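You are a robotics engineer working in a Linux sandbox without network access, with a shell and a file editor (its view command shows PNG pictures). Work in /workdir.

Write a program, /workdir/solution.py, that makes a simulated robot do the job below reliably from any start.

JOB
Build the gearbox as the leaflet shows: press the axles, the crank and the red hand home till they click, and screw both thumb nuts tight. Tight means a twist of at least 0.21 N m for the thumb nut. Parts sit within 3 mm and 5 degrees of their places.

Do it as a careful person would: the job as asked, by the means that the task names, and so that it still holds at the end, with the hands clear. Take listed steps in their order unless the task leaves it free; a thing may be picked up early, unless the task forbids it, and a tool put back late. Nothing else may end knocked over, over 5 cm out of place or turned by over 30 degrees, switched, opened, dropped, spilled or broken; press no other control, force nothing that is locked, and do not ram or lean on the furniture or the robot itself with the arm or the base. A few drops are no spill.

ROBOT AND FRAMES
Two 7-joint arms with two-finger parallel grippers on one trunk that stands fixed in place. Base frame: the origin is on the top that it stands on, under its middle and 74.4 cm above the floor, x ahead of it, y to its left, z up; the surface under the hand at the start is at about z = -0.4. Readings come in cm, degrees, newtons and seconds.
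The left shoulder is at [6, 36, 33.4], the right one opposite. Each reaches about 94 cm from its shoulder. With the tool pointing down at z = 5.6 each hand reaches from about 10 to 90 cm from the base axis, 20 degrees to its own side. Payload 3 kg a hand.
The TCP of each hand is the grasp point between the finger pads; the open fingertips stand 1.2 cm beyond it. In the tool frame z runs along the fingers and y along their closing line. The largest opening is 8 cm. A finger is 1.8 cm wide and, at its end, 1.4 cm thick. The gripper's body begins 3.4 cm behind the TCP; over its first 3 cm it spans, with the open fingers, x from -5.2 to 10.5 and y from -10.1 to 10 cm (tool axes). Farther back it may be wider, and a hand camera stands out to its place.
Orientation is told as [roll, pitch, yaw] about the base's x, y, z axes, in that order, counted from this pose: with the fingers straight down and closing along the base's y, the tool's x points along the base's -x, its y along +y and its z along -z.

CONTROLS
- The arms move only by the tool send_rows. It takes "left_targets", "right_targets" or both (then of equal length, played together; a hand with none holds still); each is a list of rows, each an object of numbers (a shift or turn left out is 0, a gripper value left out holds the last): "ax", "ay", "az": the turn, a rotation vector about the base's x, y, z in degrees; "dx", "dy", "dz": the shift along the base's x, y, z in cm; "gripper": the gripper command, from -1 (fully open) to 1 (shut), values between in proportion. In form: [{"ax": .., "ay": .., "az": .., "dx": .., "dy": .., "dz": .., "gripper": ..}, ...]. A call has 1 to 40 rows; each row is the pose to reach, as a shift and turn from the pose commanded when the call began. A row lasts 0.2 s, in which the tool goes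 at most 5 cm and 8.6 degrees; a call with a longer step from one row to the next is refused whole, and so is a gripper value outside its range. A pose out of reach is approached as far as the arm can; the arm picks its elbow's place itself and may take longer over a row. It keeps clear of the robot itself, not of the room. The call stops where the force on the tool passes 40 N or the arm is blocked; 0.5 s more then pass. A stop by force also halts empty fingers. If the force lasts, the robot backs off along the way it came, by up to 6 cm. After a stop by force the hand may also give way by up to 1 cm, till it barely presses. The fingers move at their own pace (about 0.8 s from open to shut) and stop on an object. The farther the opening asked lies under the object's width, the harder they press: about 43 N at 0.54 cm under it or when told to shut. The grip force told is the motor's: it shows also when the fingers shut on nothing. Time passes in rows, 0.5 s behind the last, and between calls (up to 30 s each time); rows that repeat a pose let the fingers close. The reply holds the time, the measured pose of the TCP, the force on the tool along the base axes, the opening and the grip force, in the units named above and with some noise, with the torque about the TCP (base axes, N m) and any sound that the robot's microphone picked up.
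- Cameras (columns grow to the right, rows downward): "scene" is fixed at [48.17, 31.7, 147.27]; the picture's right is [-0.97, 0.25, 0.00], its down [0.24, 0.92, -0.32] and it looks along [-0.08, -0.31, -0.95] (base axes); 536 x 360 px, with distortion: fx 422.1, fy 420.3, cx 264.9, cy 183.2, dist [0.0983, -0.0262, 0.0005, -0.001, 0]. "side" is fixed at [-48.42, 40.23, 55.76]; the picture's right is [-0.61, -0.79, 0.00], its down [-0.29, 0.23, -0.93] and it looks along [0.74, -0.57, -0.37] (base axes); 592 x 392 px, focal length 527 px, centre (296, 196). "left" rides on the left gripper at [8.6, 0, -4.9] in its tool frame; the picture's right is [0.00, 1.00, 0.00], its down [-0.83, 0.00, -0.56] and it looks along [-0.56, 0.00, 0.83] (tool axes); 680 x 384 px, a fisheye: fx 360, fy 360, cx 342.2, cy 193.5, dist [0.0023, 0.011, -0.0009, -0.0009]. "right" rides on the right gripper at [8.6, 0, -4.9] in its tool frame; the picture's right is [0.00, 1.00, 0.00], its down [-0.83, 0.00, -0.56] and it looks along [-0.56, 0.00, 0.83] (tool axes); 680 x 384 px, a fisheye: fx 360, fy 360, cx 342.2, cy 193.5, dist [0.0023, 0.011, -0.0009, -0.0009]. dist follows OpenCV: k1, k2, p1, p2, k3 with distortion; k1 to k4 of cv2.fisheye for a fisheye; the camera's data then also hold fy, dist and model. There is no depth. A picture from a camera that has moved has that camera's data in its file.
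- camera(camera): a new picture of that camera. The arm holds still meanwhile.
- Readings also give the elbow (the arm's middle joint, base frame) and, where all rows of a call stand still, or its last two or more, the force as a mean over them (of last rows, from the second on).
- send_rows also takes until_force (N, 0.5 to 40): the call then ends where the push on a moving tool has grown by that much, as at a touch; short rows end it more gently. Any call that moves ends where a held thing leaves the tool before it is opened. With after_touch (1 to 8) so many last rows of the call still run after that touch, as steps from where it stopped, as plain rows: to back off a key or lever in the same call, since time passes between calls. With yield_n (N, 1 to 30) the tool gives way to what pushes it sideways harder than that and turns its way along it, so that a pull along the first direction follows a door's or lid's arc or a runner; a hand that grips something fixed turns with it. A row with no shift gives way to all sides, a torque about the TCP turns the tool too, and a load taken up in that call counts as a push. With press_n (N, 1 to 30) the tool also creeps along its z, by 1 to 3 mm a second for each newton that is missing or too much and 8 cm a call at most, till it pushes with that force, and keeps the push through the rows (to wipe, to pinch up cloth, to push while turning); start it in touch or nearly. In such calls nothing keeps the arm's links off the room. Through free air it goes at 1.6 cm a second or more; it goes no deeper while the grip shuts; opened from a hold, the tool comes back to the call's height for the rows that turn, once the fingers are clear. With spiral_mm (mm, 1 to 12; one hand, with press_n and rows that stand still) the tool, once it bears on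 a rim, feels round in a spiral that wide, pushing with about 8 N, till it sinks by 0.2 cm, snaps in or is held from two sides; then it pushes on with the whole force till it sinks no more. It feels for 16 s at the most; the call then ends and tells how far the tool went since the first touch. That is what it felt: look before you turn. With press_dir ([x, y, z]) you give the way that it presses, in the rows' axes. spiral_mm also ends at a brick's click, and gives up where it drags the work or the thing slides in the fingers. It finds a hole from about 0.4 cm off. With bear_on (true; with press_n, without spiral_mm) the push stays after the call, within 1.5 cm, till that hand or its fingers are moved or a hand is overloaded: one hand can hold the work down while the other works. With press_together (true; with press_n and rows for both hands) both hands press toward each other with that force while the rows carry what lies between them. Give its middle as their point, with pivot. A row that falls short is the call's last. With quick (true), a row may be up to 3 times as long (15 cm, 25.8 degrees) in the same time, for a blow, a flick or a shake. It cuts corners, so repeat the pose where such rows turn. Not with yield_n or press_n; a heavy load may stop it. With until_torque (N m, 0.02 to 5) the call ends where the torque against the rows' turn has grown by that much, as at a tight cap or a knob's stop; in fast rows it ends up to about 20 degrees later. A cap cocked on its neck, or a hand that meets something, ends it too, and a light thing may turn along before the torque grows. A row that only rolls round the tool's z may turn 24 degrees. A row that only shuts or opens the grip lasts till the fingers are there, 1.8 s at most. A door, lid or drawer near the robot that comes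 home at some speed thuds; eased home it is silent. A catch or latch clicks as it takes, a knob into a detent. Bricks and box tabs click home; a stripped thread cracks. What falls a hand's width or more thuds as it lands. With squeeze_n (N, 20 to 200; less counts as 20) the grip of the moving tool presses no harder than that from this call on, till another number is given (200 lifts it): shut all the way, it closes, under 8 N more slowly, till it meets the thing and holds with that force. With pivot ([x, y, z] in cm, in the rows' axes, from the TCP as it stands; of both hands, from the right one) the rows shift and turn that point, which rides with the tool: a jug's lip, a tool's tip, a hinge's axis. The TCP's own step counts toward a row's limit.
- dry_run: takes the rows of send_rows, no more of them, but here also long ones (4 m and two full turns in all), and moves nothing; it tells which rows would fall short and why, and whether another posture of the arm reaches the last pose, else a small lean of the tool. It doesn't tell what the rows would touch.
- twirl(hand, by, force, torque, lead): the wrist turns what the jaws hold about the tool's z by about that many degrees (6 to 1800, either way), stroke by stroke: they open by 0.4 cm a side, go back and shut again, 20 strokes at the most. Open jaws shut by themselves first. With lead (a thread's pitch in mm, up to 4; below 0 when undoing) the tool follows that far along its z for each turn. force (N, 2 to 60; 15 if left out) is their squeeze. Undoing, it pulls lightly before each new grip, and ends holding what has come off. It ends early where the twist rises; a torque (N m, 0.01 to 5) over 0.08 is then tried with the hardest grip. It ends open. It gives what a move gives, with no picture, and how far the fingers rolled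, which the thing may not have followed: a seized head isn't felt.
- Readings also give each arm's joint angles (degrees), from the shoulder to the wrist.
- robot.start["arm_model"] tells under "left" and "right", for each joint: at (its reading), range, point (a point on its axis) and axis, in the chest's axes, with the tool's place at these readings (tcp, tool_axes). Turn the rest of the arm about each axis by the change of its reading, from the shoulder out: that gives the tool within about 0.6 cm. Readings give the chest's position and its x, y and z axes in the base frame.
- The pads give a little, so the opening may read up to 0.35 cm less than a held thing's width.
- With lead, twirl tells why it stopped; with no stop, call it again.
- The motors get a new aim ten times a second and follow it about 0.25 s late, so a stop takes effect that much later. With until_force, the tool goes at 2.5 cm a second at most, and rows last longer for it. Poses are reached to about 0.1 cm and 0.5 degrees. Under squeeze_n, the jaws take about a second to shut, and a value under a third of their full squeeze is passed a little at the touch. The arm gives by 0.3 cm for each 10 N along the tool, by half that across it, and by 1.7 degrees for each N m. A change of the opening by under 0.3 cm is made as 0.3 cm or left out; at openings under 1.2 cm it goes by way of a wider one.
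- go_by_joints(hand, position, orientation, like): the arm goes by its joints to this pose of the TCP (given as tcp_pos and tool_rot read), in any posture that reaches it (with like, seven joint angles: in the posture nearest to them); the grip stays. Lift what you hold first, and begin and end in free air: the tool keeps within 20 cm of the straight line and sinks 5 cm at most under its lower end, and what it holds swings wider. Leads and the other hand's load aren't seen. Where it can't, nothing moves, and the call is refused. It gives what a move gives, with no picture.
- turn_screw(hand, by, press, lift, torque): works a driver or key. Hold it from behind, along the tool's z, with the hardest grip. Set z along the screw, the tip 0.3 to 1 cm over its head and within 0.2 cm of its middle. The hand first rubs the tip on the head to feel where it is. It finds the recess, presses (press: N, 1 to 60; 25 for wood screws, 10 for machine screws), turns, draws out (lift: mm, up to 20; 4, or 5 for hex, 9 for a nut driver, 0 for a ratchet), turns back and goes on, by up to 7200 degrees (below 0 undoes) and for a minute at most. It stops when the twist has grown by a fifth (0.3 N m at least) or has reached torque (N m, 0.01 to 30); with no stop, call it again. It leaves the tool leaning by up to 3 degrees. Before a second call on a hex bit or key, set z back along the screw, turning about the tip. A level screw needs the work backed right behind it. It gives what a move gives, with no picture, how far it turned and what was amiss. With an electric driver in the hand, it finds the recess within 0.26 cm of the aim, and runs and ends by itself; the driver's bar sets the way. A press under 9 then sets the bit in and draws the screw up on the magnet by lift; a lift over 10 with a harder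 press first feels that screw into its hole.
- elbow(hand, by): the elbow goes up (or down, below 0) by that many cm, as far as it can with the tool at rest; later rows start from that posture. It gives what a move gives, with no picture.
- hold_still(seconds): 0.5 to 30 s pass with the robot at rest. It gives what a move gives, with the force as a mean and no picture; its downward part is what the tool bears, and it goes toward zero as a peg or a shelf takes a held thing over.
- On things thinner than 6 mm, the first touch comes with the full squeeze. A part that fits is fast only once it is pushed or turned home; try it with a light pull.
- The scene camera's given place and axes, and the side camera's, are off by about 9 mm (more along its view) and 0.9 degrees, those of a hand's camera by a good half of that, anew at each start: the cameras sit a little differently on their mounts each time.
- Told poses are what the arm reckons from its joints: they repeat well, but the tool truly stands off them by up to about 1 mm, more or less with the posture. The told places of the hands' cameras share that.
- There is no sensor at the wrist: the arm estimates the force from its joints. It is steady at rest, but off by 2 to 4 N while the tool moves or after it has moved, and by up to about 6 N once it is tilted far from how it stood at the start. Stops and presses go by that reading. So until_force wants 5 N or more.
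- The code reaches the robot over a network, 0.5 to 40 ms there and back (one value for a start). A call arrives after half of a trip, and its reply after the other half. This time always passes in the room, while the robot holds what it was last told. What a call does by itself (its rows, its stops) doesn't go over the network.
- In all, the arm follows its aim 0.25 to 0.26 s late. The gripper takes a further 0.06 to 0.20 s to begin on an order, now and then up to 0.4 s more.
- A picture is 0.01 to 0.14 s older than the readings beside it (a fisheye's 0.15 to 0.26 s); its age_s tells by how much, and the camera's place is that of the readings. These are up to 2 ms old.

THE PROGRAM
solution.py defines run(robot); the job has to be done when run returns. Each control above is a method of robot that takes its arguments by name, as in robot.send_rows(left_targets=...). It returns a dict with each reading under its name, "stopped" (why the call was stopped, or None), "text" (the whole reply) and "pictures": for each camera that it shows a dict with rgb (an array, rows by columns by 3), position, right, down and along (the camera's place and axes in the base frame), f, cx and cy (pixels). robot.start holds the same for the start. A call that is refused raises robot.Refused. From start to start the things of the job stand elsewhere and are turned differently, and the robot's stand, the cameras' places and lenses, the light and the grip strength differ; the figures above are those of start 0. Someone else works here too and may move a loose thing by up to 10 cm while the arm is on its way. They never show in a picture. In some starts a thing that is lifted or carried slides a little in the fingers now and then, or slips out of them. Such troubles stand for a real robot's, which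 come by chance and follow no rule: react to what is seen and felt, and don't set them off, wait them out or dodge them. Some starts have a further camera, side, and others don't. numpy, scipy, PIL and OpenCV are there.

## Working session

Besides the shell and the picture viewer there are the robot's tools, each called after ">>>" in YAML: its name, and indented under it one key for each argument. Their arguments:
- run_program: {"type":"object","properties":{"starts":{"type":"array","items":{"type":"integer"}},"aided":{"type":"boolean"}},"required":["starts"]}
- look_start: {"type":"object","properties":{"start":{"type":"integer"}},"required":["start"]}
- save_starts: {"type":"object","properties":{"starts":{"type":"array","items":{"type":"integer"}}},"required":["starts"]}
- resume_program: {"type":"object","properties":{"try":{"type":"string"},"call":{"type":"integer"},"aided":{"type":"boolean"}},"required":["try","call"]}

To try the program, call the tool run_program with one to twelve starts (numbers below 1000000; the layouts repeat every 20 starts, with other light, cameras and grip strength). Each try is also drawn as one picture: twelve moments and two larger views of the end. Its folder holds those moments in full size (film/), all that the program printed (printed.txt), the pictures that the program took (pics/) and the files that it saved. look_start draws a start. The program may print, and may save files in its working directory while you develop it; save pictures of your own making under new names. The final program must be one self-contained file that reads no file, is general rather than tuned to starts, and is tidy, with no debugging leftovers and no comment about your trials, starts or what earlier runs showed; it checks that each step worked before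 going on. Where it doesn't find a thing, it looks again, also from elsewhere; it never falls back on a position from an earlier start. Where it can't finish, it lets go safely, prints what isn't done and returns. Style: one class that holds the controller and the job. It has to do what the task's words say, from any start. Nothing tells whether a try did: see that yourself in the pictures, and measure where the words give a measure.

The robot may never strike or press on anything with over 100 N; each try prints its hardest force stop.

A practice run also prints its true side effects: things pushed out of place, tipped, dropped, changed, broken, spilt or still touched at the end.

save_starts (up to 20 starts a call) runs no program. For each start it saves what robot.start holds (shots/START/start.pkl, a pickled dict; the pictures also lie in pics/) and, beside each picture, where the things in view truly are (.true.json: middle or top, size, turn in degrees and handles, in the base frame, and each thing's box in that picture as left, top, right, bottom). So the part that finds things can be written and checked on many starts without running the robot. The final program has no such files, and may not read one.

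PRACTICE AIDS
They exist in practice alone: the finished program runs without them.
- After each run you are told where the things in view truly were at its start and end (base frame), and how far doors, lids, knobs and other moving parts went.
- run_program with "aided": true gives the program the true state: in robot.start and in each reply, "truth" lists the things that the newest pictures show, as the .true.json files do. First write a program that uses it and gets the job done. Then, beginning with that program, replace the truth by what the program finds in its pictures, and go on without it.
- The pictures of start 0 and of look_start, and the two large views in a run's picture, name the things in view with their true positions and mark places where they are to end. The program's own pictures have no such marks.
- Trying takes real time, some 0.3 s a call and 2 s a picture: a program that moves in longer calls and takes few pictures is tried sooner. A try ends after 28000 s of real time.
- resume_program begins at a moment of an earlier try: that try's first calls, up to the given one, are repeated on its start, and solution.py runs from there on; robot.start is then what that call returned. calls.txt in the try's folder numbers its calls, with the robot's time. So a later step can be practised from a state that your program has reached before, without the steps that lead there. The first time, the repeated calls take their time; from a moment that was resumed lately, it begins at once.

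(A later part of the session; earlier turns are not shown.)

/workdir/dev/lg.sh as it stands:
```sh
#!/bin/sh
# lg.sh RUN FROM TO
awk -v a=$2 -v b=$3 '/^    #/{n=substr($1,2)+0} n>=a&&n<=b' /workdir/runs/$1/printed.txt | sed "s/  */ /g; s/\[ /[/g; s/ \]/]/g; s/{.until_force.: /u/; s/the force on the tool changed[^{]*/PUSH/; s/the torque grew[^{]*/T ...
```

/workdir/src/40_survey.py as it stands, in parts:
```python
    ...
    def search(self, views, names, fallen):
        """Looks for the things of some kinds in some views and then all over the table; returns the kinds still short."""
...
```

```bash
cd /workdir && sh dev/lg.sh 043_start100 1096 1146 | cut -c1-112; grep -h "^DRY" runs/032_start31/printed.txt | sed -n '29,35p' | cut -c1-200
```

```text
 #1096 l go_b [38.04 -23.99 8.57] [0.1 -0.2 -154.6] F [0.2 0.5 -0.9] Tz 0.02 op 2.07 33.8 
 #1097 l [38.02 -24. 4.62] [0.1 -0.1 -154.7] F [0.7 -0.4 -0.6] Tz 0.03 op 2.07 34.3 
 #1098 l u7} [37.97 -24.01 1.59] [0.1 -0.2 -154.7] F [1.1 0.5 -1.2] Tz -0.02 op 2.07 34.0 
 #1099 l [37.97 -24.01 1.58] [0.1 -0.2 -154.7] F [1.2 0.4 -1.] Tz -0.01 op 3.4 0.0 
 #1100 l [37.99 -23.99 4.52] [0.1 -0.2 -154.6] F [1. 0.6 -1.4] Tz 0.08 op 3.4 0.1 
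 #1101 l [38. -24.02 8.55] [0.1 -0.2 -154.6] F [-0.6 0.6 -0.6] Tz -0.05 op 3.4 0.0 
 put down red hand [38. -24. -0.34] 1.0
 pick red hand left [38. -24. -0.34] tilt 0 w 2.2 cost 0.7 [62. 41. -0. 96. 0. 43. 12.]
 #1102 l [37.99 -24.03 8.54] [0.1 -0.2 -154.7] F [-0.7 0.5 -0.5] Tz -0.05 op 3.98 0.1 
 #1103 l go_b [37.97 -24.04 8.46] [0. 0.1 -49.6] F [1.6 -0.5 -1.] Tz 0.0 op 3.98 0.0 
 #1105 look
 agree pick 0.97
 #1106 l [37.94 -23.87 4.53] [0. 0.2 -51.9] F [-0.2 0.3 0.7] Tz -0.04 op 3.98 0.1 
 #1107 l u10} [37.91 -23.87 1.46] [0. 0.2 -51.9] F [-0.2 0.1 -1.5] Tz -0.01 op 3.98 0.1 
 #1108 l {squeeze_n: 200} [37.92 -23.87 1.47] [0. 0.2 -51.9] F [-0.1 0.3 -1.2] Tz -0.01 op 2.07 34.2 
 #1109 l [37.89 -23.85 4.47] [0. 0.2 -51.9] F [1.3 0.4 -1.6] Tz -0.18 op 2.07 34.6 
 #1110 l [37.86 -23.91 8.49] [0. 0. -51.9] F [0.7 -0.5 -0.9] Tz -0.03 op 2.07 34.1 
 picked: op 2.07 held [-0.01 -0. 1.81]
 #1110 REFUSED go_by_joints it found no way there; nothing moved
 #1111 l [26.09 -26.87 14.81] [0.2 0.3 -146.5] F [1.2 -1.1 -0.3] Tz 0.07 op 2.07 34.2 
 #1112 l [25.73 -26.91 14.94] [0.1 0.2 -148.9] F [1.2 0.2 -0.6] Tz 0.08 op 2.07 33.9 
 #1114 look
 #1114 support 0.79
 #1115 l [25.75 -26.91 14.95] [0.2 0.2 -148.9] F [1.3 0.1 -0.3] Tz 0.1 op 2.07 34.1 
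 #1116 l u7} [25.75 -26.95 13.14] [0.1 0.2 -148.8] F [0.8 0.5 0.1] Tz 0.01 op 2.07 34.1 
 #1117 l u7} [25.74 -26.96 11.25] [0.1 0.2 -148.9] F [0.9 0.1 -0.7] Tz 0.13 op 2.07 34.1 
 #1118 l u7} [25.73 -26.99 11.01] [0.2 0.2 -148.9] F [0.1 -1.3 -0.6] Tz 0.11 op 2.07 34.0 
 #1119 l u12} [25.75 -27.03 11.] [0.1 0.2 -148.9] F [1.2 -0.8 0.2] Tz 0.06 op 2.07 34.0 PUSH
 #1120 l u24} [25.76 -27.14 10.96] [0.4 0.3 -148.9] F [0. 2.1 16.8] Tz 0.06 op 2.07 34.3 
 #1121 l [25.75 -27.07 10.89] [0.3 0.3 -148.9] F [1. 0.3 0.2] Tz -0.02 op 3.2 0.1 
 #1122 l [25.71 -26.95 14.07] [0.4 0.3 -148.9] F [1.4 -0.8 -0.8] Tz -0.1 op 3.2 0.1 
 #1123 l [25.72 -26.96 14.08] [0. -0.1 -148.9] F [0.8 -0.8 0.4] Tz -0.14 op 0.0 25.4 
 #1124 l go_b [42.85 -10.69 12.7] [-1.5 7.5 -89.5] F [1.7 -0.4 -1.6] Tz -0.06 op 0.0 26.4 
 #1124 REFUSED go_by_joints it found no way there; nothing moved
 #1125 l [25.72 -27. 16.45] [-0.1 0.2 -164.3] F [1.2 -2.5 -1.5] Tz 0.1 op 0.0 26.6 
 #1127 look
 #1127 support 0.84
 #1128 l u7} [25.77 -27.05 12.94] [-0.1 0.2 -164.3] F [-0.2 0.8 -0.3] Tz 0.05 op 0.0 26.7 
 #1129 l u7} [25.75 -27.11 12.1] [-0.1 0.2 -164.3] F [0.5 0.7 0.] Tz -0.05 op 0.0 26.5 PUSH
 #1130 l [25.77 -27.04 12.33] [-0.1 0.2 -164.2] F [0.7 0.3 -0.5] Tz -0.07 op 0.0 26.5 
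 #1131 l u7} [25.74 -27.08 12.12] [-0.1 0.2 -164.3] F [-0.2 -0.6 0.3] Tz 0.0 op 0.0 26.5 PUSH
 #1132 l [25.79 -27.05 12.11] [0.1 0.1 -164.3] F [-1.8 -0.9 4.8] Tz 0.01 op 0.0 26.4 
 #1133 l [25.74 -27.05 12.1] [0.2 0.2 -164.2] F [0.5 -0.4 8.6] Tz 0.05 op 0.0 26.7 
 #1134 l [25.74 -27.09 12.09] [0.2 0.3 -164.2] F [0.2 0.6 12.7] Tz 0.05 op 0.0 26.3 
 #1135 l [25.75 -27.1 12.08] [0.3 0.2 -164.2] F [-0.2 0.3 16.1] Tz 0.06 op 0.0 26.8 
 #1136 l [25.79 -27.1 12.07] [0.4 0.2 -164.3] F [-0.5 0.6 19.8] Tz 0.07 op 0.0 27.3 
 #1137 l [25.71 -26.96 16.46] [-0.1 0.2 -164.2] F [-0.2 0.2 -1.8] Tz -0.04 op 0.0 26.8 
 feel 8.175 11.12 -> 0.09
The gearbox is built.
 #1138 l go_b [59.12 22.84 46.44] [3.2 13.1 -57.4] F [1. -1.2 -0.7] Tz 0.08 op 0.0 26.9 
 #1139 l go_b [25.62 52.39 69.33] [-0.1 9.9 39.8] F [0. 0.2 -0.2] Tz 0.02 op 0.0 26.7 
END t 2061.2 real 4377
 
DRY left 25 20 (row 2: the arm would meet the robot's body; short by 2.0 cm and 0.0 degrees; no clear posture reaches the last pose from here)
DRY left 25 35 (row 8: the arm would meet the robot's body; short by 0.3 cm and 0.0 degrees; no clear posture reaches the last pose from here)
DRY left 25 50 (row 21: the arm would meet the robot's body; short by 0.4 cm and 0.0 degrees; no clear posture reaches the last pose from here; it does with the tool turned by [-13.0, 27.0, 0.0] degre
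DRY left 25 62 (row 32: the arm would meet the robot's body; short by 0.4 cm and 0.0 degrees; no clear posture reaches the last pose from here; it does with the tool turned by [-9.0, 8.0, 9.0] degrees
DRY left 25 -24 (row 2: joint 4, 7 at its end (1 is at the shoulder); short by 1.0 cm and 0.0 degrees; no clear posture reaches the last pose from here)
DRY left 25 45 (row 19: the arm would meet the robot's body; short by 0.5 cm and 0.0 degrees; no clear posture reaches the last pose from here)
DRY left 25 45 (row 25: the arm would meet the robot's body; short by 0.3 cm and 0.0 degrees; no clear posture reaches the last pose from here)
```

```bash
cd /workdir && cat > dev/presses.py <<'E'
import sys,re,glob,os
name=sys.argv[1]; home={'red':9.52,'crank':8.87,'axle':.8}[name]
for f in sorted(g for p in sys.argv[2:] for g in glob.glob(f'/workdir/runs/{p}*/printed.txt')):
    t=open(f).read(); m=re.search(r'^table (\S+)',t,re.M)
    if not m: continue
    table=float(m[1])
    for blk in re.split(r'^STEP ',t,flags=re.M)[1:]:
        if name not in blk.split('\n')[0] or 'picked' not in blk: continue
        b=blk[blk.rindex('picked'):]; held=[float(x) for x in re.search(r'held \[(.*?)\]',b)[1].split()]; out=[]
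        import math
        for l in b.split('\n'):
            m=re.search(r"#\d+ . send (\{'until_force': (\d+)\})? *\[(.*?)\] \[(.*?)\] F \[(.*?)\]",l)
            if not m: continue
            z=float(m[3].split()[2]); p=math.radians(float(m[4].split()[1])); fz=float(m[5].split()[2]); op=float(re.search(r' op (\S+)',l)[1])
            if op>.3 and m[2]: out.append(f"u{m[2]}:{z-table-home-held[2]*math.cos(p)+held[0]*math.sin(p):.2f}/{fz:.0f}"+'*'*('changed' in l)+' SNAP'*('snap' in l))
            elif op<.3 and (fz>4 or 'snap' in l): out.append(f'f{fz:.0f}'+' SNAP'*('snap' in l))
            elif 'snap' in l: out.append('SNAP')
        k=[i for i,o in enumerate(out) if o.startswith('u12')]
        print(f.split('/')[-2].replace('_start',' '),*out[max((k or [0])[-1]-1,0):],*re.findall(r'feel .*-> (\S+)',b))
E
python3 dev/presses.py red 043 042 041 039; echo; python3 dev/presses.py crank 043 042
```

```text
039 10 u7:0.28/-0 u7:0.04/-0 f8 f12 f15 SNAP -0.04
039 23 u7:0.33/1 u7:0.06/1 f7 f12 f15 SNAP -0.01
039 24 u7:0.30/-1 u7:0.08/-0 f5 f8 f12 f15 SNAP -0.01
039 25 u7:0.28/3 u7:0.01/4 f8 f13 f15 SNAP -0.009
039 35 u7:0.29/1 u7:0.00/2 f8 f13 f17 SNAP 0.04
041 2 u7:-0.01/-1 u12:-0.01/1* u24:-0.12/1* SNAP
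041 41 u7:0.02/1 u12:0.03/1* u24:-0.01/19 f6 f10 f13 f16 f21 SNAP -0.031
041 5 u7:-0.01/2 u12:0.01/3* u24:-0.12/18 SNAP
041 6 u7:0.03/0 u12:0.03/1* u24:-0.14/21 SNAP
042 12 u7:0.06/-3 u12:0.02/-1* u24:-0.16/2* SNAP
042 15 u7:0.02/-0 u12:-0.01/-1* u24:-0.15/1* SNAP
042 21 u7:0.05/0 u12:0.03/2* u24:-0.08/21 SNAP
042 7 u7:0.06/4 u12:0.05/-0* u24:-0.18/1* SNAP
043 100 u7:0.02/-1 u12:0.01/0* u24:-0.03/17 f5 f9 f13 f16 f20 0.09
043 101 u7:0.00/1 u12:-0.01/2* u24:-0.13/22 SNAP
043 102 u7:0.04/4 u12:0.05/2* u24:-0.27/2* SNAP
043 103 u7:0.04/1 u12:-0.00/2* u24:-0.12/22 SNAP
043 104 u7:-0.02/-0 u12:0.00/-0* u24:-0.15/13 f5 f9 f12 f15 f15 SNAP -0.03
043 105 u7:0.04/1 u12:0.01/2* u24:-0.12/17 SNAP
043 106 u7:0.02/1 u12:0.02/3* u24:-0.13/22 SNAP
043 108 u7:-0.02/1 u12:-0.01/3* u24:-0.16/18 SNAP
043 110 u7:-0.02/2 u12:-0.13/-0* SNAP
043 111 u7:0.01/1 u12:-0.02/0* u24:-0.10/1* SNAP
043 112 u7:0.05/3 u12:-0.11/2* SNAP

042 12 u7:0.05/1 u12:0.04/1* u24:-0.01/15 f5 f9 f12 f15 f18 0.09
042 15 u7:0.04/2 u12:0.03/1* u24:-0.12/17 SNAP
042 21 u7:0.06/1 u12:0.06/-1* u24:-0.04/2* SNAP
042 7 u7:0.04/2 u12:0.04/3* u24:-0.03/17 f7 f12 f15 f18 f21 SNAP 0.009
043 100 u7:0.19/3 u12:0.08/1* u24:-0.05/18 SNAP
043 101 u7:0.06/-1 u12:0.06/1* u24:-0.12/21 SNAP
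043 102 u7:0.07/-0 u12:-0.06/-1* SNAP
043 103 u7:0.05/2 u12:0.05/1* u24:-0.08/14 SNAP
043 104 u7:0.07/0 u12:-0.06/-3* SNAP
043 105 u7:0.08/2 u12:-0.03/1* SNAP
043 106 u7:0.05/1 u12:0.04/1* u24:-0.17/15 SNAP
043 108 u7:0.04/3 u12:0.03/4* u24:0.01/18 f9 f12 f15 f18 f20 SNAP 0.0
043 110 u7:0.06/0 u12:0.07/0* u24:-0.05/17 SNAP
043 111 u7:0.05/4 u12:0.05/2* u24:-0.07/6* SNAP
043 112 u7:0.13/7 u12:-0.01/3* SNAP
```

```bash
cd /workdir && cat > dev/nuts3.py <<'E'
import sys,re,glob
for f in sorted(g for p in sys.argv[1:] for g in glob.glob(f'/workdir/runs/{p}*/printed.txt')):
    t=open(f).read()
    for blk in re.split(r'^STEP ',t,flags=re.M)[1:]:
        if 'nut' not in blk.split('\n')[0] or 'free turn' not in blk: continue
        b=blk[blk.rindex('free turn'):]; out=[]; last=None; tot=0; n=0
        for l in b.split('\n'):
            m=re.search(r"#\d+ . send (\{.*?\})? *\[(.*?)\] \[(.*?)\] F \[(.*?)\] Tz (\S+) op (\S+) (\S+)",l)
            if not m: continue
            yaw=float(m[3].split()[2])
            if m[1] and 'until_torque' in m[1]:
                d=(last-yaw+20)%360-20; tot+=d
                if 'squeeze' not in m[1]: out.append(f"{d:.0f}:{m[5]}{'*'*('torque grew' in l)}"); F=m[7]
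                elif 'torque grew' in l: out.append(f'R{d:.0f}*')
                if not out: n=tot
            last=yaw
        print(f.split('/')[-2][9:],f'{n/360:.1f}+{(tot-n)/360:.1f}t F{F}',*out[-7:],'|',*re.findall(r'feel .*-> (\S+)',blk))
E
python3 dev/nuts3.py 043
```

```text
100 7.2+1.3t F34.2 20:0.31 1:-0.21* 14:-0.21* | 0.78 0.0
100 7.7+0.3t F33.8 0:0.27* 1:0.05* | 0.828 0.828 0.108
101 7.2+0.7t F29.6 2:-0.15* 2:-0.06* | 0.76 -0.01
101 5.9+1.3t F29.8 R132* 3:-0.1* R74* 9:-0.22* | 0.76 0.0
102 7.2+0.7t F23.3 4:0.11* 8:0.06* | 0.77 0.03
102 5.4+2.8t F22.6 R64* R67* R65* R22* R26* 11:0.02* 11:0.27* | 0.88 0.12
103 7.2+0.3t F30.3 9:-0.06* 7:0.01* | 0.779 0.019
103 7.2+0.7t F30.6 1:-0.18* 2:0.07* | 0.76 0.0
104 7.2+0.7t F21.6 9:0.05* 10:0.17* | 0.78 0.03
104 7.4+1.2t F21.8 20:-0.11 7:-0.06* 20:0.05 13:-0.07* | 0.789 0.039
105 7.2+1.0t F34.4 17:-0.02* 20:0.35 19:0.35 2:-0.08* | 0.79 0.03
105 6.6+0.7t F29.8 12:0.25* 11:0.17* | 0.691 -0.029
106 7.2+0.7t F21.0 3:-0.1* 20:0.16 5:0.03* | 0.779 0.029
106 6.2+2.8t F21.0 R103* 20:0.09 10:0.01* 20:0.12 20:0.19 2:-0.04* | 0.77 0.0
108 6.9+0.3t F30.5 3:0.01* 14:-0.14* | 0.73 -0.04
108 7.2+1.3t F30.1 12:0.04* 20:0.21 13:0.02* | 0.731 -0.009
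110 5.9+1.3t F35.0 R113* R38* 0:-0.13* R96* 1:-0.12* | 0.74 -0.01
110 7.2+0.7t F35.0 1:-0.11* 0:0.01* | 0.78 0.04
111 2.0+5.5t F30.8 R101* 9:0.09* 2:-0.04* | 0.73 0.02
111 6.5+1.5t F30.0 R79* 20:0.25 6:-0.03* 10:-0.2* | 0.779 0.019
112 6.9+0.3t F30.0 1:-0.29* 20:0.12 6:-0.32* | 0.75 0.01
112 7.2+0.7t F30.6 1:0.06* 0:0.12* | 0.781 0.011
```

```bash
cd /workdir && wc -l src/*.py && cat src/60_handle.py
```

```text
    61 src/10_head.py
    36 src/15_things.py
    38 src/16_init.py
    53 src/18_kinds.py
    84 src/20_see.py
   116 src/22_fit.py
   212 src/24_find.py
   411 src/30_kin.py
   204 src/40_survey.py
   200 src/50_plan.py
   341 src/60_handle.py
  1756 total

    # ================================================================== taking and putting down
    def balls(self, kind):
        """Balls over a part, in its own frame."""
        corners = kind.corners
        points = np.vstack([corners[::max(len(corners) // 24, 1)], *(corners[:8] * (part, 1, 1) for part in (1, 0.6, 0.2))])
        return np.c_[points, np.full(len(points), 0.6)]

    def pick(self, pickup):
        """Looks at a part from close by, takes it and lifts it."""
        hand, part, kind = pickup.hand, pickup.part, pickup.part.kind
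        part.taken_at, part.stuck, self.clicked = [part.pose], False, False
        self.go_to([pickup])
        view = self.look(hand)
        pose = self.refit([view], kind, part.pose, (24, 14, 8, 5, 4))
        agreement = self.agreement(view, self.shape(kind, pose), pose)
        if agreement is None or agreement < 0.3 and part.confirmed:
            pose = part.pose
        elif agreement < 0.3:
            raise self.Setback(f"the {part.name} is not where it was", part)
        correction = pose @ np.linalg.inv(part.pose)
        pickup.way, part.pose = correction @ np.array(pickup.way), correction @ pickup.pose
        if self.move(hand, pickup.way[1]) and self.lower(hand, pickup.way[2], 0.5, 10) < 0.35:
            self.grip(hand, 0, squeeze_n=200)
        if not self.squeezes(hand) or abs(self.opening(hand) - pickup.width) > (0.4 if part.pose[2, 2] > 0.995 else 1):
            self.barred[hand].append(pickup.joints)
            self.release(hand, pickup.opening, pickup.way)
            raise self.Setback(f"the fingers missed the {part.name}", part)
        held, balls = np.linalg.inv(self.tool(hand)) @ part.pose, self.balls(kind)
        held[1, 3] = pickup.held[1, 3]
        balls[:, :3] = self.apply(held, balls[:, :3])
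        self.load = SimpleNamespace(hand=hand, part=part, pickup=pickup, held=held, balls=balls, width=self.opening(hand))
        self.move(hand, pickup.way[1], 0.6)
        self.move(hand, pickup.way[0])

    def release(self, hand, opening, way):
        """Opens the fingers and goes back up a way."""
        self.load = None
        self.grip(hand, opening)
        for pose in way[-2::-1]:
            self.move(hand, pose, 1.5)

    def seek(self, hand, mouth, depth=0.8):
        """Feels round a pose till the part sinks so deep into a hole or on to a pin; returns the shift that did it.

        The part may have slid in the fingers, so the highest touch tells the true level of the mouth.
        """
        sideways, pecks, heights, level = self.heading(mouth[:3, 1]), list(self.PECKS), {}, 0.0
        self.move(hand, self.raised(mouth, self.above(hand, mouth)))
        self.lower(hand, self.raised(mouth, 1.2), 0.3)
        while pecks:
            along, across = peck = pecks.pop(0)
            aside = along * self.toward(sideways - 90) + across * self.toward(sideways)
            if heights:
                self.move(hand, self.shifted(self.raised(mouth, self.above(hand, mouth)), aside))
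            self.lower(hand, self.shifted(self.raised(mouth, level - depth - 0.35), aside), 0.12)
            heights[peck] = self.above(hand, mouth)
            if heights[peck] < level - depth:
                return aside + (0, 0, level)
            level, deepest = max(heights.values()), min(heights, key=heights.get)
            if heights[deepest] < level - depth - 0.05:
                pecks.insert(0, deepest)
            self.move(hand, self.raised(self.aim[hand], 1.3))
        self.move(hand, self.raised(mouth, 3))
        raise self.Setback(f"the {self.load.part.name} did not go on", self.base)

    def put_down(self, stations):
        """Puts the carried part down at the first of some stations that the arm gets to."""
        part = self.load.part
        station = self.go_to(stations)
        self.move(station.hand, station.way[1])
        shift = self.seek(station.hand, self.raised(station.way[2], 2.4)) if self.holders_of(station.pose) else 0
        self.lower(station.hand, self.shifted(station.way[2], shift), 0.3)
        self.release(station.hand, station.opening, station.way)
        part.pose = station.pose

    def push(self, part):
        """Pushes a part that no hand can take to where one can; tells whether there was a way."""
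        options, blocks = list(self.pushes(part)), self.blocks(part)
        try:
            station = self.go_to(merge(*(self.stations(hand, options, blocks) for hand in self.HANDS),
                                       key=lambda station: station.cost))
        except self.Setback:
            return False
        hand, way = station.hand, station.way
        behind = self.move(hand, way[1]) and self.lower(hand, way[2], 0.4) < 0.3
        if behind:
            self.move(hand, way[-1], 0.5, until_force=15)
            part.pose = self.shifted(part.pose, station.shift)
        self.barred[hand].append(station.joints)
        self.move(hand, self.raised(self.aim[hand], 3))
        return behind

    def let_go(self):
        """Puts what a hand still carries back where it was taken, or on a free spot, or else down where the hand is."""
        if not self.load:
            return
        hand, pickup = self.load.hand, self.load.pickup
        back = [] if any(self.on_pin(pickup.pose, step) for step in self.steps) else [pickup] * 2
        for stations in back, self.setdowns(pickup, self.load.held, SimpleNamespace(hand=hand, tilt=0)):
            with suppress(self.Setback):
                if self.load:
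                    self.put_down(stations)
        if self.load:
            way, self.load = [self.aim[hand], self.raised(self.aim[hand], self.table + 1.3 - self.aim[hand][2, 3])], None
            self.lower(hand, way[1], 0.5)
            self.release(hand, self.opening(hand) + 1.2, way)

    # ================================================================== fitting
    def support(self, view, shape, pose):
        """The share of a shape's outline that lies on edges of a picture, lengthwise or else crosswise."""
        camera = np.linalg.inv(pose) @ self.camera(view)
        rows = self.edges(view, shape, camera, 5)
        here, *aside = (self.project(view, rows[:, :3] + by, camera) for by in ((0, 0, 0), (0.1, 0, 0), (0, 0.1, 0)))
        weights = np.minimum(((aside - here) * rows[:, 3:5]).sum(2) ** 2, 1)
        return ((weights @ ((rows[:, 8] > 0.5) & (np.abs(rows[:, 7]) < 3)) + 12) / (weights.sum(1) + 20)).min()

    def sight_base(self, hand):
        """Corrects the base's pose by a picture from close by."""
        view, shape = self.look(hand), self.shape(self.base.kind, self.base.pose)
        if self.load:
            carried = np.linalg.inv(self.base.pose) @ self.load.part.pose
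            shape["cover"] = shape.get("cover", []) + [self.apply(carried, solid)
                                                       for solid in self.solids(self.load.part.kind.shape)]
        self.base.pose[2, 3] = self.table
        pose = self.fit([view], shape, self.base.pose, (0.3, 0.3, 0.1, 0, 0, 0.7), (6, 3, 2))
        if self.support(view, shape, pose) > 0.45:
            self.base.pose = self.raised(pose, self.table - pose[2, 3])
        elif not self.base.confirmed:
            raise self.Setback("the base is not where it was", self.base)

    def thread(self, step):
        """Brings the carried part over its hole or pin, lowers it, turning a gear till its teeth mesh, and lets go."""
        hand, part, held = self.load.hand, self.load.part, self.load.held
        station = self.go_to(self.deliveries(hand, step, held, self.blocks()))
        self.sight_base(hand)
        over, mouth, _ = self.approach(step, held, station.turn)
        shift, outward = self.seek(hand, mouth, 0.4 if step.how == "press" else 0.8), 0.1 * self.base.pose[:3, 0]
        for turn in self.MESHING if step.how == "mesh" else (0,):
            end = self.shifted(self.approach(step, held, station.turn + turn)[2], shift + bool(turn) * outward)
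            if turn:
                self.move(hand, self.raised(self.aim[hand], 0.7))
                self.move(hand, self.raised(end, self.above(hand, end)))
            if self.lower(hand, end, 0.2, 11 if turn else 7) < 0.55:
                break
        for force in (12, 24) if step.how == "press" and self.above(hand, end) < 1.6 else ():
            if force == 12 or not self.clicked:
                self.move(hand, self.raised(end, -0.9), 0.08, until_force=force)
        self.release(hand, part.kind.width + 1, [self.raised(self.aim[hand], -self.above(hand, over)), end])

    def either_hand(self, options, x):
        """Yields stations of both hands at a place along the base, where they may touch what stands there."""
        blocks, place = self.blocks(), self.apply(self.base.pose, (x, 0, 0))
        blocks = blocks[np.hypot(*(blocks[:, :2] - place[:2]).T) > 0.8]
        away = {hand: np.linalg.norm(self.tool(hand)[:3, 3] - place) / 80 for hand in self.HANDS}
        return merge(*(self.stations(hand, options, blocks) for hand in self.HANDS),
                     key=lambda station: station.cost + away[station.hand])

    def feel(self, x, top, straddle=0.0, press=False):
        """Lowers the fingertips on to a place along the base, and may press there till it clicks.

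        Returns by how much they stay higher than the top that is expected.
        """
        options = []
        for yaw, tilt in product(range(0, 360, 15), self.TILTS):
            local = self.pose((x, 0, top), yaw, tilt) @ self.DOWN @ self.pose((0.8 * np.sign(tilt), 0, -1.2))
            options.append(SimpleNamespace(way=[self.raised(self.base.pose @ local, up) for up in (4.5, 0.2)],
                                           local=local, opening=straddle, cost=abs(tilt) / 25))
        station = self.go_to(self.either_hand(options, x))
        hand = station.hand
        self.sight_base(hand)
        goal = self.base.pose @ station.local
        if self.lower(hand, self.raised(goal, 1), 0.4) < 0.2:
            self.lower(hand, self.raised(goal, -0.7), 0.1)
        high = self.above(hand, goal)
        for force in (10, 17, 24, 30, 36) if press and -0.3 < high < 1.4 else ():
            drift = (self.tool(hand) - self.aim[hand])[:3, 3] * (1, 1, 0)
            self.move(hand, self.shifted(self.raised(goal, high - self.GIVE * force), -drift), 0.1)
            high = self.above(hand, goal)
            if self.clicked:
                break
        self.move(hand, self.raised(goal, 4.5), 1.5)
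        return high

    def free_turn(self, hand, poses, blocks):
        """How many of some poses the tool can go through from where it is."""
        postures = self.trace(hand, self.joints(hand), poses, self.scene(hand, blocks), self.opening(hand))
        short = re.search(r"row (\d+)", self.robot.dry_run(**self.rows(hand, poses))["text"])
        return max(min(len(postures), int(short[1]) - 2 if short else len(poses)), 0)

    def screw(self, step, high):
        """Runs a nut that stands so high down its stud, stroke by stroke; tells whether it then resisted two twists."""
        nut = self.part("nut", self.base.pose @ self.seat(step), 1)

        def turned(tool, angle, up=0.0):
            return nut.pose @ self.pose((0, 0, max(up, 0.05)), -angle) @ np.linalg.inv(nut.pose) @ tool

        options = [grasp for tilt in self.TILTS for grasp in self.grasps(nut, tilt, 0.8)]
        for option in options:
            option.way = [self.raised(option.way[-1], 4)] + [turned(option.way[-1], angle) for angle in (0, 20, 0, -20, 0)]
            option.cost *= 3
        station = self.go_to(self.either_hand(options, step.x))
        hand, tool, blocks = station.hand, station.way[-1], self.blocks()
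        blocks = blocks[np.hypot(*(blocks[:, :2] - nut.pose[:2, 3]).T) > 0.8]
        if self.lower(hand, turned(tool, 0, high), 0.5) > 0.3:
            return False
        first, last = (sign * 8 * self.free_turn(hand, [turned(tool, sign * angle, high) for angle in range(8, 121, 8)], blocks)
                       for sign in (-1, 1))

        def turn_to(angle, pace, lead=0.0, **options):
            start = -self.heading((self.aim[hand] @ np.linalg.inv(tool))[:3, 0])
            angles = np.linspace(start, angle, int(np.clip(np.ceil(abs(angle - start) / pace), 1, 40)) + 1)[1:]
            self.follow(hand, [turned(tool, each, high - lead * (each - start) / 360) for each in angles], **options)
            return (-self.heading((self.tool(hand) @ np.linalg.inv(tool))[:3, 0]) - start) / 360

        resisted = 0
        for _ in range(150 if last - first > 30 else 0):
            turn_to(first, 8)
            turn_to(first + 4, 2)
            self.grip(hand, 0, squeeze_n=20 if high > -0.1 else 35)
            if high <= -0.1:
                turn_to(first + 24, 1.5, until_torque=self.TIGHT)
                resisted += "torque" in (self.state["stopped"] or "")
            if resisted < 2:
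                high -= self.PITCH * turn_to(last, 8, self.PITCH, squeeze_n=20, until_torque=1.5 * self.TIGHT)
            self.grip(hand, station.opening)
            if resisted == 2 or high < -0.8:
                break
        self.move(hand, self.raised(self.aim[hand], 3.5), 1.5)
        return resisted == 2

    def settle(self, part, step):
        """Presses or screws home a part that is on its pin, as its step asks, and checks that it sits at its height."""
        kind, seat, pressed, high = part.kind, self.base.pose @ self.seat(step), step.how == "press", 0
        if "collar" in part.name:
            hand = min(self.HANDS, key=lambda hand: np.linalg.norm((self.tool(hand) - seat)[:3, 3]))
            seen = (self.agreement(self.look(hand), self.shape(kind, seat), seat) or 0) > 0.4
            high = 0 if seen or self.belief(self.inspect(seat[:3, 3], 3), kind, seat) > 0.35 else -9
        elif not (pressed and self.clicked):
            high = self.feel(step.x, step.home + kind.top, kind.straddle, pressed)
            high = 0 if pressed and self.clicked else high
        if step.how == "screw" and -0.3 < high < 1.5:
            high = self.feel(step.x, step.home + kind.top, kind.straddle) if self.screw(step, high) else 1
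            if high > 0.2:
                raise self.Setback("the nut did not come tight")
        turn, tolerance = self.heading((np.linalg.inv(seat) @ part.pose)[:3, 0]), 0.1 if pressed else 0.3
        part.pose = self.raised(seat @ self.pose(yaw=turn), high if high > -tolerance else 12)
        part.stuck = high > tolerance or high < -tolerance and pressed
        if high < -tolerance:
            raise self.Setback(f"the {part.name} is not at its place", part)
        if high > tolerance:
            raise self.Setback(f"the {part.name} sits {high * 10:.0f} mm high")
        part.seat = self.seat(step, turn)

    # ================================================================== the job
    def recover(self, setback, step):
        """Empties the hand and finds again what a setback has put in doubt."""
        print(f"Setback: {setback.args[0]}.")
        things = [self.load.part] if self.load else []
        things += [thing for thing in setback.args[1:] if not (things and thing is things[0])]
        self.let_go()
        for thing in things:
            seat = self.base.pose @ self.seat(step)
            if thing is self.base:
                self.locate(thing)
            elif not self.on_pin(thing.pose, step):
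                for holder in self.holders_of(thing.pose):
                    self.locate(holder)
                self.locate(thing, thing.taken_at + [self.raised(seat, up) for up in np.arange(0, step.entry - step.home, 0.4)])

    def attempt(self, step):
        """Takes a step one move further, keeping to a part that was taken before; tells whether it is done."""
        if not self.loose(step.name):
            self.search([], [step.name], True)
        parts = self.loose(step.name)
        if not parts:
            raise self.Setback(f"the {step.name} was not found")
        threaded = [part for part in parts if self.on_pin(part.pose, step)]
        if threaded and not threaded[0].stuck:
            self.settle(threaded[0], step)
            return True
        parts = threaded or [part for part in parts if part.taken_at] or parts
        pickup, taker = self.plan(step, parts)
        if not pickup:
            self.push(parts[0])
            raise self.Setback(f"no hand got at the {step.name}", parts[0])
        self.pick(pickup)
        if taker:
            self.put_down(self.setdowns(pickup, self.load.held, taker))
        else:
            self.thread(step)
        return False

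    def make_room(self, step):
        """Moves a part away that no hand would get at once the gearbox stands; tells whether none is left."""
        for part in self.loose(step.name) if step.name != "axle" else ():
            if not self.in_reach(part, self.blocks(part, True)):
                pickups = sorted(self.all_pickups(part, self.blocks(part)), key=lambda pickup: pickup.cost)
                for pickup in pickups[:8]:
                    taker = SimpleNamespace(hand=pickup.hand, tilt=0)
                    if next(self.setdowns(pickup, pickup.held, taker), None):
                        self.pick(pickup)
                        self.put_down(self.setdowns(pickup, self.load.held, taker))
                        return False
                if not pickups and self.push(part):
                    raise self.Setback(f"no hand got at the {step.name}", part)
        return True

    def persist(self, action, step):
        """Repeats an action until it is done, recovering from its setbacks."""
        self.barred = {hand: [] for hand in self.HANDS}
        for part in self.parts:
            part.confirmed = False
        for _ in range(16):
            try:
                if action(step):
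                    return
            except self.Setback as setback:
                self.recover(setback, step)
        raise self.Setback(f"too many tries at the {step.name}")

    def build(self):
        """Does the leaflet's steps in their order, and tells what is left if it cannot finish."""
        left = list(self.steps)
        try:
            self.survey()
            for step in self.steps:
                self.persist(self.make_room, step)
            while left:
                self.persist(self.attempt, left[0])
                left.pop(0)
            print("The gearbox is built.")
        except (self.Setback, self.robot.Refused) as trouble:
            print(f"Stopped: {trouble.args[0]}. Not done: {', '.join(step.name for step in left)}.")
            self.let_go()
        for hand in self.HANDS:
            self.park(hand)


def run(robot):
    GearboxBuilder(robot).build()
```

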